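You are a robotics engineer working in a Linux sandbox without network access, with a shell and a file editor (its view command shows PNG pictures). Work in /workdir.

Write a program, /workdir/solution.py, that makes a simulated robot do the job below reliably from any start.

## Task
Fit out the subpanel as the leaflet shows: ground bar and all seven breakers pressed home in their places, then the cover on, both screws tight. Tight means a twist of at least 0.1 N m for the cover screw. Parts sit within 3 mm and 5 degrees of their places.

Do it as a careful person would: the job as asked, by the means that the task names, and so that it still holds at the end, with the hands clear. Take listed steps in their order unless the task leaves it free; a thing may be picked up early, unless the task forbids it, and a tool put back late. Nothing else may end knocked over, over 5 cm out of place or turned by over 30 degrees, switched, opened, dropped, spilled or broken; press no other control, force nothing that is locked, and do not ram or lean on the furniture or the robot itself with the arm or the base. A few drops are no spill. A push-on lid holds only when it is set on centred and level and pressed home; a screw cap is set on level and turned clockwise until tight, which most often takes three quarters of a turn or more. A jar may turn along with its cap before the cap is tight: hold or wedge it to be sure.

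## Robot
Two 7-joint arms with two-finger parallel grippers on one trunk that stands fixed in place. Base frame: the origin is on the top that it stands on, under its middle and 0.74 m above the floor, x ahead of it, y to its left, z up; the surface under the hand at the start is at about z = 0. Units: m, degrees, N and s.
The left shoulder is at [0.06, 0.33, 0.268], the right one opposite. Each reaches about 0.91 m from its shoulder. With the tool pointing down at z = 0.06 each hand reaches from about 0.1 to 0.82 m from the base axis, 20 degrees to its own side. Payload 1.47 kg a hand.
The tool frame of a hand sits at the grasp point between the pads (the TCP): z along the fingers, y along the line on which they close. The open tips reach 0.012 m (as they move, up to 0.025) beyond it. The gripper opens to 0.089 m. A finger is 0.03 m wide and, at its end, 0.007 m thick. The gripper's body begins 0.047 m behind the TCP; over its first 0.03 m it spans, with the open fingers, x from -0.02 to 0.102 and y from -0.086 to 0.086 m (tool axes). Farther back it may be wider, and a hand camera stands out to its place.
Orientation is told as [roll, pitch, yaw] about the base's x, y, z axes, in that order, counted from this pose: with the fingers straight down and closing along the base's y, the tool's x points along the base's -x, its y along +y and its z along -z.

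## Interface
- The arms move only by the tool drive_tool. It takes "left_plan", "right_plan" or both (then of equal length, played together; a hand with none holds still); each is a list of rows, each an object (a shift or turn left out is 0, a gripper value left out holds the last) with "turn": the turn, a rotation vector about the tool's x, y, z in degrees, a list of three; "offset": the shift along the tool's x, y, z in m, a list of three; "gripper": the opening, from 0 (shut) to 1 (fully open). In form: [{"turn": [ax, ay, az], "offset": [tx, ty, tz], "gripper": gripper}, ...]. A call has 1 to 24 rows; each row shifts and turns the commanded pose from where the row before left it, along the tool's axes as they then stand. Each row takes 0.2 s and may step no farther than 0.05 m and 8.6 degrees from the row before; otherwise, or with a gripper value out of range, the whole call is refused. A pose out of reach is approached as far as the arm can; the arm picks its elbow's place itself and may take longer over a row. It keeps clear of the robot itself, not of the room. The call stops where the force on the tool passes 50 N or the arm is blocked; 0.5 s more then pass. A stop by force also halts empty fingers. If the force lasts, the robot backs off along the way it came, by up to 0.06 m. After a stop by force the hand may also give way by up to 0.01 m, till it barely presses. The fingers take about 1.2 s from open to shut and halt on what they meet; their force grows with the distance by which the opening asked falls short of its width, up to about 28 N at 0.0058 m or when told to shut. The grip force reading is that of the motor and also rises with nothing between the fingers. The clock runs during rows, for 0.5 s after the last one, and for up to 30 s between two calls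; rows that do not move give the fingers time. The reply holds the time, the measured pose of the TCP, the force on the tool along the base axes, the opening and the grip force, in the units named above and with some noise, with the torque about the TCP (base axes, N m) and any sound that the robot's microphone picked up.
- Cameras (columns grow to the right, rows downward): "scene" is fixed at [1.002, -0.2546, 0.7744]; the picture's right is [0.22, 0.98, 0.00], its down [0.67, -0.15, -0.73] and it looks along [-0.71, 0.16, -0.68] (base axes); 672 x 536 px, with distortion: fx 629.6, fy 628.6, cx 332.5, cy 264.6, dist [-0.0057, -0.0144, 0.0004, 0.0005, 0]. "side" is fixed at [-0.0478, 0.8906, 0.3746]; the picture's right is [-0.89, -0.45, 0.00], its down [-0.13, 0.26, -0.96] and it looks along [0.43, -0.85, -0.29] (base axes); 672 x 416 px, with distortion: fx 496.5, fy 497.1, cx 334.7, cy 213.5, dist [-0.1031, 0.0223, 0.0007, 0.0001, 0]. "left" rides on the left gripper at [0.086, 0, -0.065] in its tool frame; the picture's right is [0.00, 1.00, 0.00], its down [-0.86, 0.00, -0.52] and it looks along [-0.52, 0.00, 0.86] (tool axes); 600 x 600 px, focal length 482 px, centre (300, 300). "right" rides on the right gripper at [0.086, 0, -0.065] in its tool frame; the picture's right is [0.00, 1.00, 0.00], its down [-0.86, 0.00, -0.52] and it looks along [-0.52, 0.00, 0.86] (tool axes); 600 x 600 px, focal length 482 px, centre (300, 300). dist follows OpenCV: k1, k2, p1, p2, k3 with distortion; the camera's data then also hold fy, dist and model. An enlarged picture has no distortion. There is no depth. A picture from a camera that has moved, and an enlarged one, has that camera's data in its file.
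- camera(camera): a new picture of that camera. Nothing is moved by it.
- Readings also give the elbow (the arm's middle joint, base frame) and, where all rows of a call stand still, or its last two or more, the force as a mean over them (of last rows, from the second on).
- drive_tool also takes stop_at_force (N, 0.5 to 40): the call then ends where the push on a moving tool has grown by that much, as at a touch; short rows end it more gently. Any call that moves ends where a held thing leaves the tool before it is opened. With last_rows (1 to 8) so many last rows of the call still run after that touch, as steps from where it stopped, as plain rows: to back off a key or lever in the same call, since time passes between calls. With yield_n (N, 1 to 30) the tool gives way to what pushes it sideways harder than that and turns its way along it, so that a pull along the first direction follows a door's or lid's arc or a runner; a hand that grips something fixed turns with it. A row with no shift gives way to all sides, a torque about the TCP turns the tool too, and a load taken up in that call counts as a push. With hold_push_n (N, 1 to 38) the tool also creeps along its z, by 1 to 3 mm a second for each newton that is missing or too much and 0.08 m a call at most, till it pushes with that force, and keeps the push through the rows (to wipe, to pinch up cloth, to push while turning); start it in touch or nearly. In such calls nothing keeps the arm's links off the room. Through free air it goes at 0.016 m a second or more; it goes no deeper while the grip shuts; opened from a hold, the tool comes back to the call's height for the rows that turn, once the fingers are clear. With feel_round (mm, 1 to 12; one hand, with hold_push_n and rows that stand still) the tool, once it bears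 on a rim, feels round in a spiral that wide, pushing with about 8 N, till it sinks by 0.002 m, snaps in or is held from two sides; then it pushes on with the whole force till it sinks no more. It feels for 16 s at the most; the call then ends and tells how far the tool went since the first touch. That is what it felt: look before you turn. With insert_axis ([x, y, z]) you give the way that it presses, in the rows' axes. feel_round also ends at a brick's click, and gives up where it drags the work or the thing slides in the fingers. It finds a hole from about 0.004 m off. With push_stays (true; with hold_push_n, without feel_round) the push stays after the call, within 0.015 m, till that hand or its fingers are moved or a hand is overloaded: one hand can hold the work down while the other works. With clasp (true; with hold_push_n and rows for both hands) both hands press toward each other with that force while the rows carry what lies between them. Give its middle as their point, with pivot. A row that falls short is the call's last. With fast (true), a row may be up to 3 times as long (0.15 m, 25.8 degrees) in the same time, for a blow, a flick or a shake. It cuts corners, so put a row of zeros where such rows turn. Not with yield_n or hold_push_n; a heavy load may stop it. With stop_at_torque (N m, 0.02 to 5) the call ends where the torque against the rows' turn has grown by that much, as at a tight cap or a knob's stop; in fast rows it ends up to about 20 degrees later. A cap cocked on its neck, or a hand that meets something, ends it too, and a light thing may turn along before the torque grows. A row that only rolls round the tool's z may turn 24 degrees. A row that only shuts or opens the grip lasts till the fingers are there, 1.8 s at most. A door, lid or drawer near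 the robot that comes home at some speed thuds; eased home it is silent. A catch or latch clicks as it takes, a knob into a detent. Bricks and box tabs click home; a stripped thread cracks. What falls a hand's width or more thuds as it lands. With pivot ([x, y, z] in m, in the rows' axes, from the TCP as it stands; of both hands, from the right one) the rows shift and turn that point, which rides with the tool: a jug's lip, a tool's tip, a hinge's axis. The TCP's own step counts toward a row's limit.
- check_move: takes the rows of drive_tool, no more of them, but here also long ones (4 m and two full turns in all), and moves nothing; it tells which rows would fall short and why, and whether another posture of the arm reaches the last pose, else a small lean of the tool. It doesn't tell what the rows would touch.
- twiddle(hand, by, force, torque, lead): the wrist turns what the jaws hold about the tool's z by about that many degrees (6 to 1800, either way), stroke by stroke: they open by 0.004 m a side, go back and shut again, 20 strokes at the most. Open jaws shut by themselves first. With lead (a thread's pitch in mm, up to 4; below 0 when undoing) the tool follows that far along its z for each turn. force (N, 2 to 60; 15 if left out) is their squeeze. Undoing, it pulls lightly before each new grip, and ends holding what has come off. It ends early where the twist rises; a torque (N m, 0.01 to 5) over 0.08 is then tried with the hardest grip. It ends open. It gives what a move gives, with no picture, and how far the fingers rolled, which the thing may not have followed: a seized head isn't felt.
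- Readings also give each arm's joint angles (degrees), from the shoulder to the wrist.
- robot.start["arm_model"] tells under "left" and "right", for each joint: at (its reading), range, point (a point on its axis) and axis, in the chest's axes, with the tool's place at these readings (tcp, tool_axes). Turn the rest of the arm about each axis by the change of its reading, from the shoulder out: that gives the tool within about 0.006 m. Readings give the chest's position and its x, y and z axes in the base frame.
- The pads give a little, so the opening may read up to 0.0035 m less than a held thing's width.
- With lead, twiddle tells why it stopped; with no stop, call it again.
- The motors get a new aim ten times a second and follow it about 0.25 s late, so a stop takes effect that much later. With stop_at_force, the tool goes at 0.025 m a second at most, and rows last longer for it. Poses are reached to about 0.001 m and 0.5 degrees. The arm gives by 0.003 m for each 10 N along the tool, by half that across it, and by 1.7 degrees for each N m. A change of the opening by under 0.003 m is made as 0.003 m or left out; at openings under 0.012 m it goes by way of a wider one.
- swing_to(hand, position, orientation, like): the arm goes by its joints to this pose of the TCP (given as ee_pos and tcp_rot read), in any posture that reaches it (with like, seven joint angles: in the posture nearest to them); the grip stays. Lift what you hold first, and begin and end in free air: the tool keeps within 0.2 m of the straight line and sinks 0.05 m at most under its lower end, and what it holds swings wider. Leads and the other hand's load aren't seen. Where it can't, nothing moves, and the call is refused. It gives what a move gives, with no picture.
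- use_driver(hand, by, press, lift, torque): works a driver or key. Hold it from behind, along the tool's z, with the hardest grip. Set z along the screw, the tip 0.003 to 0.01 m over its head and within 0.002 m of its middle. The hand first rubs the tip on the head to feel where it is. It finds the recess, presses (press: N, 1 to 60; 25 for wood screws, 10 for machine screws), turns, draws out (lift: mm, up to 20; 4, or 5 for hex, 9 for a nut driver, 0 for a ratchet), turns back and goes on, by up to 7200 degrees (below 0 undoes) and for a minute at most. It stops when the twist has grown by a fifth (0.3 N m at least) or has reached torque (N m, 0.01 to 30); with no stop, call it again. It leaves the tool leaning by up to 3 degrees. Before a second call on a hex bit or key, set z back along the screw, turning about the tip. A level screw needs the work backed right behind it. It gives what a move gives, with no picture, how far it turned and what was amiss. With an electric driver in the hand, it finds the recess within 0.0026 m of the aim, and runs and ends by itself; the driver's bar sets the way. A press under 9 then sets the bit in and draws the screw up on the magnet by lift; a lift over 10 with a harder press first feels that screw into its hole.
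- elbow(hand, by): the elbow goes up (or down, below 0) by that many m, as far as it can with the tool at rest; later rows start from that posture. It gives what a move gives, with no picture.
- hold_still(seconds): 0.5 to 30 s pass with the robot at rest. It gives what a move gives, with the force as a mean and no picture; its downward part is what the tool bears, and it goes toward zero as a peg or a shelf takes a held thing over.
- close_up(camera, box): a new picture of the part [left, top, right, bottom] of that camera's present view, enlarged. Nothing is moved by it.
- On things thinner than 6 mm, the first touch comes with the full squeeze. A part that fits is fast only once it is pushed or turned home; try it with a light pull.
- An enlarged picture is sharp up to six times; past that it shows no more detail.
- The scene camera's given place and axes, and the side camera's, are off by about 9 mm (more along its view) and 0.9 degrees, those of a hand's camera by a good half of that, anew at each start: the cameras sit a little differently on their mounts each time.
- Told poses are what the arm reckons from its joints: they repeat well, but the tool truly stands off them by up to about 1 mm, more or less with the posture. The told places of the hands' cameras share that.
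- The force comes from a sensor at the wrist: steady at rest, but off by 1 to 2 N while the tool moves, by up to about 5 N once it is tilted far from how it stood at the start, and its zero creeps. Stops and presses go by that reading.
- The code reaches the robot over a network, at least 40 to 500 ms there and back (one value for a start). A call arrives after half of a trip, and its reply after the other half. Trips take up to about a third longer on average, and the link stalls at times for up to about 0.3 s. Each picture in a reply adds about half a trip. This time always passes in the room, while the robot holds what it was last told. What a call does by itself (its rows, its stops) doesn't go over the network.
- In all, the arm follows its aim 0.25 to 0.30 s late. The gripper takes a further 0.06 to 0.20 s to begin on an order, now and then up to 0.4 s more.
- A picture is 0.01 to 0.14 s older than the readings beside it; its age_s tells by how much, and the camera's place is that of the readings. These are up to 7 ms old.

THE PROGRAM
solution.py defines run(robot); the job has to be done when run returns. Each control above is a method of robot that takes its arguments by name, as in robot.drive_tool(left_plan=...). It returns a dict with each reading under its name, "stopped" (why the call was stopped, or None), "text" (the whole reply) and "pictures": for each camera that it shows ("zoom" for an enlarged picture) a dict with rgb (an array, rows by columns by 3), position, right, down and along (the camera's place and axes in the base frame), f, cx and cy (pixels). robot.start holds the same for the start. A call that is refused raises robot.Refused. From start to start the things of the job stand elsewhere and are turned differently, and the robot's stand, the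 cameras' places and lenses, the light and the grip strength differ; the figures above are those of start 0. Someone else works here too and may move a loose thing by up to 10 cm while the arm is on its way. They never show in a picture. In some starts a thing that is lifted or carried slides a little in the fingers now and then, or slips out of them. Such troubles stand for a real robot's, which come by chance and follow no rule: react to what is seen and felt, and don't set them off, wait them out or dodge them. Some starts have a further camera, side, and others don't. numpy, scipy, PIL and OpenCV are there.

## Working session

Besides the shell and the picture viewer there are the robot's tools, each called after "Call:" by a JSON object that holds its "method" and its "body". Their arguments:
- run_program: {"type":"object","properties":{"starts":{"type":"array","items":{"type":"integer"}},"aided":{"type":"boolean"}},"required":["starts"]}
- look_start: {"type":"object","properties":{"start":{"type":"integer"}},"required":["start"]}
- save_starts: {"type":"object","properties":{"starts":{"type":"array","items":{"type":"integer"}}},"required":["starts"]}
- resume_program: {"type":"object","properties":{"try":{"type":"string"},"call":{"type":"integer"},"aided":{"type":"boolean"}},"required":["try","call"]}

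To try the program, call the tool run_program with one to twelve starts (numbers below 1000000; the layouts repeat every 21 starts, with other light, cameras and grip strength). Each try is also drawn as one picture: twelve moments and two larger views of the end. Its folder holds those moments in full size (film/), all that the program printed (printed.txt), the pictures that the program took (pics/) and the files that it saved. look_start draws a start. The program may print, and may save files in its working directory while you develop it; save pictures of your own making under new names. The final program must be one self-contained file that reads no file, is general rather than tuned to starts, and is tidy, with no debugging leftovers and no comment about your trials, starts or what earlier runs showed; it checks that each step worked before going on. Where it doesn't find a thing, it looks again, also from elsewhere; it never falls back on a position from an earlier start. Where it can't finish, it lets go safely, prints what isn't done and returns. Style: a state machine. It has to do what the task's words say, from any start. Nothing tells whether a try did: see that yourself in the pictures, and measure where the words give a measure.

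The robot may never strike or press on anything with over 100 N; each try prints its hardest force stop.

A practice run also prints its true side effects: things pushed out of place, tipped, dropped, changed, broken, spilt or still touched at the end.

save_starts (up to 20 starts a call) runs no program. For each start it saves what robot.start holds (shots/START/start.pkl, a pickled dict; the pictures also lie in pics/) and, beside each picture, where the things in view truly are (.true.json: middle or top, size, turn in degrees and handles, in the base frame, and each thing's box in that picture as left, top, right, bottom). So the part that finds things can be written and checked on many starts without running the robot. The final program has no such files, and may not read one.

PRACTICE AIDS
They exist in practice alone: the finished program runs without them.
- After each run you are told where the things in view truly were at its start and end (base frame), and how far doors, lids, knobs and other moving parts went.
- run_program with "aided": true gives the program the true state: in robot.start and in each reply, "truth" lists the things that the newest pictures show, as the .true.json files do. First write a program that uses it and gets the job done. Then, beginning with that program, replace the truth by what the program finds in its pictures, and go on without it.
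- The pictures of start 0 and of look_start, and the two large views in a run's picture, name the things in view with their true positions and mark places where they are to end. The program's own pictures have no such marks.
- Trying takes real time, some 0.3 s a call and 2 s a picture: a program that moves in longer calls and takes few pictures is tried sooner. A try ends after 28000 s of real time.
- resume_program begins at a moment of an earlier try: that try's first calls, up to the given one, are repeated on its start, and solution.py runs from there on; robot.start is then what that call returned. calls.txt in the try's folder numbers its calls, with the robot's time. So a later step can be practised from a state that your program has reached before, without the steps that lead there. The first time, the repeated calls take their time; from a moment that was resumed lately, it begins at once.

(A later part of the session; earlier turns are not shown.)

```bash
cd /workdir; wc -l dev/src/*.py; cat dev/build.sh; cat dev/trace.py
```

```text
   157 dev/src/10_geometry.py
   316 dev/src/20_shapes.py
   117 dev/src/30_arm.py
   220 dev/src/40_shot.py
    32 dev/src/41_thing.py
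   211 dev/src/42_search.py
   270 dev/src/43_hunt.py
    74 dev/src/45_world.py
   165 dev/src/48_grasps.py
   118 dev/src/50_hand.py
   190 dev/src/55_mover.py
   148 dev/src/56_worker.py
   151 dev/src/58_plans.py
    82 dev/src/59_survey.py
   645 dev/src/60_job.py
  2896 total
#!/bin/bash
# build.sh            -> final file;  build.sh "dict(...)" -> traced dev file
cd /workdir/dev
cat src/*.py > ../solution.py
if [ -n "$1" ]; then echo "DEV=$1" >> ../solution.py; cat trace.py $2 >> ../solution.py; fi
python -m pyflakes ../solution.py 2>/dev/null; python -c "import ast;ast.parse(open('/workdir/solution.py').read())"

# ======================= dev tracing =======================
import pickle,time,os,traceback,sys,warnings
warnings.simplefilter('ignore')
np.set_printoptions(suppress=True,linewidth=200,precision=1)
_LOG=open('log.txt','w'); _J={}; _N=[0]; _SHOTS=[]; _print=print
def pstr(T): return f"{T[:3,3]*1000} r{Rotation.from_matrix(T[:3,:3]).as_euler('xyz',degrees=True)}"
def log(*a): _print(*a,file=_LOG,flush=True)
def print(*a):
    log('>>',*a)
    if str(a[0]).startswith(('Not done','The subpanel')): _print(*a)
_call=Link.call
def call(self,control,**a):
    _N[0]+=1
    try: r=_call(self,control,**a)
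    except Setback as e: _N[0]-=1; log('   REFUSED',_N[0],control,{k:np.round(v,3).tolist() if k!='hand' else v for k,v in a.items() if 'plan' not in k},str(e)[:200],self.readings['left_joint angles'],self.readings['right_joint angles']); raise
    extra=[l for l in r['text'].split('\n') if l and not l.startswith(('left_','right_','chest','time_s','left joints','right joints','stops so far'))]
    if control not in('camera','close_up') and (extra or r.get('stopped')):
        h=a.get('hand') or ('left' if 'left_plan' in a else 'right')
        log(f'   [{_N[0]}]',control,h,{k:v for k,v in a.items() if 'plan' not in k and k not in('hand','position','orientation','like')},extra,'F',r.get(h+'_wrist_force'),'z',r.get(h+'_ee_pos',[0]*3)[2],'o',r.get(h+'_opening'))
    if 'truth' in r and control=='camera' and DEV.get('truth'): log('   TRUTH',[(t['name'][-6:],t['centre'],t['yaw'],t.get('tilt')) for t in r['truth'] if any(k in t['name'] for k in DEV['truth'])])
    if 'truth' in r and control=='camera': _J.setdefault('all',[]).extend(dict(t,call=_N[0]) for t in r['truth'])
    return r
Link.call=call
_look=Hand.look
def look(self,*a,**k):
    s=_look(self,*a,**k); s.no=len(_SHOTS); s.call=_N[0]
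    _SHOTS.append(dict(call=_N[0],f=s.focal,cx=s.centre[0],cy=s.centre[1],tool=s.tool,opening=self.opening,robot=(s.robot.axes,s.robot.centre,s.robot.half),hand=self.name,mount=self.mount.copy(),zoom=bool(a))); return s
Hand.look=look
_fit=fit; _FITS=[]
def fit(shape,T,shots,*a,**k):
    T2,sh=_fit(shape,T,shots,*a,**k); who=sys._getframe(1).f_code.co_name
    if who=='best_fit': who=sys._getframe(2).f_code.co_name
    if who=='<listcomp>' and sys._getframe(3).f_code.co_name=='confirm': who='refresh'
    if who not in('panel_as_seen','<listcomp>','<genexpr>','calibrate','search','find_breakers'):
        kind=next((n for n,s in SHAPES.items() if s is shape),'panel+'); m=shape.middle
        log(f'   fit {who} {kind} pic{shots[0].call} share {sh:.2f} d{(apply(T2,m)-apply(T,m))*1000} a{angle_between(T,T2):.1f}')
        _FITS.append((shots[0].call,kind,T,T2,who))
    return T2,sh
_cal=calibrate
def calibrate(hand,*a,**k):
    P,sh=_cal(hand,*a,**k); log('   calib',hand.name,pstr(P),round(sh,2),pstr(inverse(CAMERA_MOUNT)@hand.mount)); return P,sh
def _wrap(cls,name,text):
    f=getattr(cls,name)
    def g(self,*a,**k):
        r=f(self,*a,**k); log('  ',name,text(self,r,*a)); return r
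    setattr(cls,name,g)
_wrap(Worker,'feel',lambda s,r,*a:f"{s.name} left {(a[0]-s.tool)[:3,3]*1000} a{angle_between(a[0],s.tool):.1f} F{s.reading('wrist_force')}")
_wrap(Hand,'line',lambda s,r,*a:f"{s.name} left {(a[0]-s.tool)[:3,3]*1000} a{angle_between(a[0],s.tool):.1f}")
_wrap(Worker,'press',lambda s,r,*a:f"{s.link.snaps} z{s.tool[2,3]*1000:.1f} F{s.reading('wrist_force')}")
_wrap(Worker,'close_on',lambda s,r,t,g:f"{s.name} {t.kind} {s.opening*1000:.1f}/{g.width*1000:.1f} at {s.tool[:3,3]*1000} lean {tilt_of(s.tool@DOWN):.0f} G {pstr(g.G)} F{s.reading('wrist_force')}")
_wrap(Worker,'locate_load',lambda s,r,*a:'UNSEEN' if r is None else f"{s.name} by {a[0].hand.name} d{(apply(inverse(s.tool)@r,s.load.shape.middle)-apply(inverse(s.grasp.G),s.load.shape.middle))*1000} a{angle_between(r,s.held):.1f} trust {s.load.trust:.1f}")
_wrap(Job,'take_stock',lambda s,r,k,*a:f"{k} {[(t.middle*1000).round().tolist()+[round(float(t.trust),1)] for t in s.world.all_of(k)]}")
_wrap(Job,'drive_screw',lambda s,r,*a:f"{r} h {(s.seating.hand.held-s.bore)[:3,3]*1000} q7 {np.degrees(s.seating.hand.q[6]):.0f} F{s.seating.hand.reading('wrist_force')} M{s.seating.hand.reading('torque').tolist()}")
_wrap(Job,'sound',lambda s,r,*a:f"load in tool {pstr(inverse(s.seating.hand.grasp.G))}")
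_wrap(Job,'height_of_screw',lambda s,r,*a:f"{r}")
def _rating(H,T): return [round(float(x),2) for x in H.support(T)]
_climb=Hunt.climb
def climb(self,*a): self.last=_climb(self,*a); return self.last
Hunt.climb=climb
_wrap(Hunt,'polish',lambda s,r,*a:f"{s.kind} pics{[x.call for x in s.shots]} {'NONE' if r is None else 'ok'} {_rating(s,s.last if r is None else r)} at {apply(s.last,s.shape.middle)*1000} tilt {tilt_of(s.last):.0f}"+(_FITS.append((s.shots[0].call,s.kind,a[0],s.last if r is None else r,'hunt')) or ''))
_sw=Hand.swing
def swing(self,q):
    _sw(self,q)
    if np.abs(self.q-q).max()>.45: log('   swing off',self.name,np.degrees(q).round(),np.degrees(self.q-q).round())
Hand.swing=swing
_he=hole_error
def hole_error(T,s):
    r=_he(T,s); log('   hole_error',(apply(T,HOLES)-apply(s,HOLES))[:,:2].ravel()*1000); return r
def _snapshot(job):
    return dict(todo=[next((i for i,t in enumerate(STEPS) if t is s),None) if s.holds is None else (s.seat,tuple(s.holds.final[0])) for s in job.steps],
      panel=job.world.panel and (job.world.panel.T,job.world.panel.shape.boxes,job.world.panel.shape.marks),leaflet=job.world.leaflet and job.world.leaflet.T,
      loose=[(t.kind,t.T,t.trust,t is job.target) for t in job.world.loose],fitters=[h.name for h in job.fitters],seating=job.seating and (job.seating.hand.name,job.seating.grasp and tuple(job.seating.grasp),job.seating.posture,job.seating.seat),let_go_at=job.let_go_at,correction=job.correction,last_seen=job.last_seen,due=job.due-job.link.snaps,
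      target=job.target and (job.target.kind,job.target.T,job.target.trust),clutter=job.clutter,mistaken=job.mistaken,readings={k:v for k,v in job.hands[0].link.readings.items() if k not in('pictures','truth')},
      hands=[(h.mount,h.load and (h.load.kind,h.load.T,h.load.trust),h.grasp and tuple(h.grasp),h.holding_at,h.way_out,None) for h in job.hands])
def _restore(job,d):
    def th(k,T,tr): t=Thing(k,T); t.trust=tr; return t
    W=job.world; job.steps=[STEPS[i] if isinstance(i,int) else Step("driver","screwdriver back in its place","put_back",i[0],holds=Holds(SHAPES['driver'],[Grasp(*i[1])],HOLDS['driver'].others)) for i in d['todo']] if 'todo' in d else STEPS[11-d['steps']:]
    W.panel=Thing('panel',d['panel'][0]); W.panel.shape=Shape(d['panel'][1],[d['panel'][2]]); W.leaflet=Thing('leaflet',d['leaflet'])
    job.target=d['target'] and th(*d['target']); job.clutter=d['clutter']; job.let_go_at=d.get('let_go_at'); job.correction=d.get('correction'); job.last_seen=d.get('last_seen'); job.due=d.get('due',1)
    W.loose=[job.target if tg else th(k,T,tr) for k,T,tr,tg in d['loose']]
    job.fitters=[h for h in job.hands if h.name in d['fitters']]
    st=d.get('seating'); job.seating=st and Plan(0,next(h for h in job.hands if h.name==st[0]),st[1] and Grasp(*st[1]),st[2],st[3])
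    if job.steps: job.handling=Handling(job.step,job.hands,job.fitters)
    for h,(m,l,g,at,wo,aim) in zip(job.hands,d['hands']):
        h.mount=m; h.load=l and job.target; h.grasp=g and Grasp(*g); h.holding_at=at; h.way_out=wo
    job.resume=job.choose; job.mistaken=d.get('mistaken',[])
_SNAP={}
def _state(name):
    f=getattr(Job,name)
    def g(self):
        log(f"{name} call {_N[0]} t {self.hands[0].link.readings['time_s']:.0f} cpu {time.process_time():.0f}")
        _SNAP[_N[0]]=(name,_snapshot(self)); pickle.dump(_SNAP,open('snap.pkl','wb')); pickle.dump((_SHOTS,_FITS,_J.get('truth')),open('trace.pkl','wb'))
        __import__('ctypes').CDLL('libc.so.6').malloc_trim(0)
        if DEV.get('stop') and DEV['stop'](self,name): raise KeyboardInterrupt
        if self.setbacks>DEV.get('setbacks',99): raise KeyboardInterrupt
        return f(self)
    setattr(Job,name,g)
for _n in 'find_panel survey calibrate choose search inspect examine tick_off pick regrip set_down carry seat_breaker seat_bar press_home seat_cover seat_screw check check_screw check_cover shift_cover find_tip wind_back stroke check_twist put_back check_driver finish recover give_up'.split()+[n for n in vars(Job) if n.startswith('state_')]:
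    if hasattr(Job,_n): _state(_n)
def dropper(job,k,count=4):
    rng=np.random.default_rng(k+int(os.getcwd().split('start')[-1])); regrip=job.regrip; drops=[]
    def state():
        if len(STEPS)-len(job.steps)<k: return regrip()
        h=job.holder; th=h.load; W=job.world; cov=W.all_of('cover'); oncover=bool(cov) and len(drops)%3==2
        base=cov[0].T if oncover else W.panel.T
        for _ in range(200):
            place=apply(base,(rng.uniform(-.06,.06),rng.uniform(-.11,.11),0))*(1,1,0)+(0,0,rng.uniform(.15,.26))
            T=turn('z',rng.uniform(0,360))@turn('y',rng.uniform(0,30 if th.kind=='cover' else 80))@turn('z',rng.uniform(0,360))@DOWN
            T=shift(*place-apply(T@inverse(h.grasp.G),th.shape.middle))@T; room=h.room(); q,c=h.postures([T],room)
            if c[0]<3 and h.hand_gap(T[None],room)[0]>.025: break
        else: raise KeyboardInterrupt
        h.travel(q[0]); h.load=h.grasp=None; h.grip(OPEN); h.rest(1.5); first=_N[0]; centre=base[:3,3]*(1,1,0)+(0,0,.02); calls=[]; seen={}
        def see(target,away,**o):
            v=go_and_see(job.fitters,target,away,**o)
            if v: calls.append(v.look().call)
        see(centre,.4)
        for y in (0,90,180,270): see(centre,.33,slants=(28,20,36),yaws=(y,y+25,y-25))
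        name={'red':'red double breaker','cover':'steel cover','screw':'cover screw'}.get(th.kind,th.name)
        far=list(calls); known=[t.middle for t in W.loose]+[d['truth'] for d in drops if d['truth'] is not None]+[apply(W.panel.T@s.seat,SHAPES[s.kind].middle) for s in STEPS[:k]]
        return_truth=[np.array(t['centre']) for t in _J.get('all',[]) if t['name']==name and t['call']>first and min([np.linalg.norm(np.array(t['centre'])-m) for m in known]+[1])>.008]
        truth=min(return_truth,key=lambda p:np.linalg.norm(p-place),default=None)
        if truth is not None:
            for y in (0,120,240): see(truth,.36 if th.kind=='cover' else .22,slants=(22,10,31,0),yaws=(y,y+30,y-30))
        drops.append(dict(kind=th.kind,place=place,truth=truth,far=far,near=calls[len(far):],oncover=oncover,snap=max(_SNAP))); log('>> drop',drops[-1]); pickle.dump(drops,open('drops.pkl','wb'))
        job.steps.pop(0); job.missed=[]; job.setbacks=0
        if len(drops)>=count or not job.steps or th.kind=='cover': raise KeyboardInterrupt
        return job.choose
    job.regrip=state
def run(robot):
    if DEV.get('resume'):
        d,c=DEV['resume']; robot.start.update({k:v for k,v in pickle.load(open(f'/workdir/runs/{d}/start.pkl','rb')).items() if k not in robot.start or k=='pictures'})
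    pickle.dump(dict(robot.start),open('start.pkl','wb'))
    job=Job(robot)
    if DEV.get('resume'):
        SN=pickle.load(open(f'/workdir/runs/{d}/snap.pkl','rb')); name,snap=SN[DEV.get('snap') or max(k for k in SN if k<=c)]; _restore(job,snap); _N[0]=c
        job.find_panel=getattr(job,DEV.get('state',name))
    if DEV.get('resume') and 'todo' not in snap and not snap['steps']:
        import types; job.last_seen=job.world.panel.middle+(-.14,-.05,0)
    if DEV.get('hook'): DEV['hook'](job)
    n=int(os.getcwd().split('start')[-1].split('_')[0])
    if n in DEV.get('drop',{}): dropper(job,DEV['drop'][n])
    try: job.run()
    except KeyboardInterrupt: _print('dev stop')
    except Exception: log(traceback.format_exc()); _print('CRASH')
    finally: pickle.dump((_SHOTS,_FITS,_J.get('truth')),open('trace.pkl','wb'))
```

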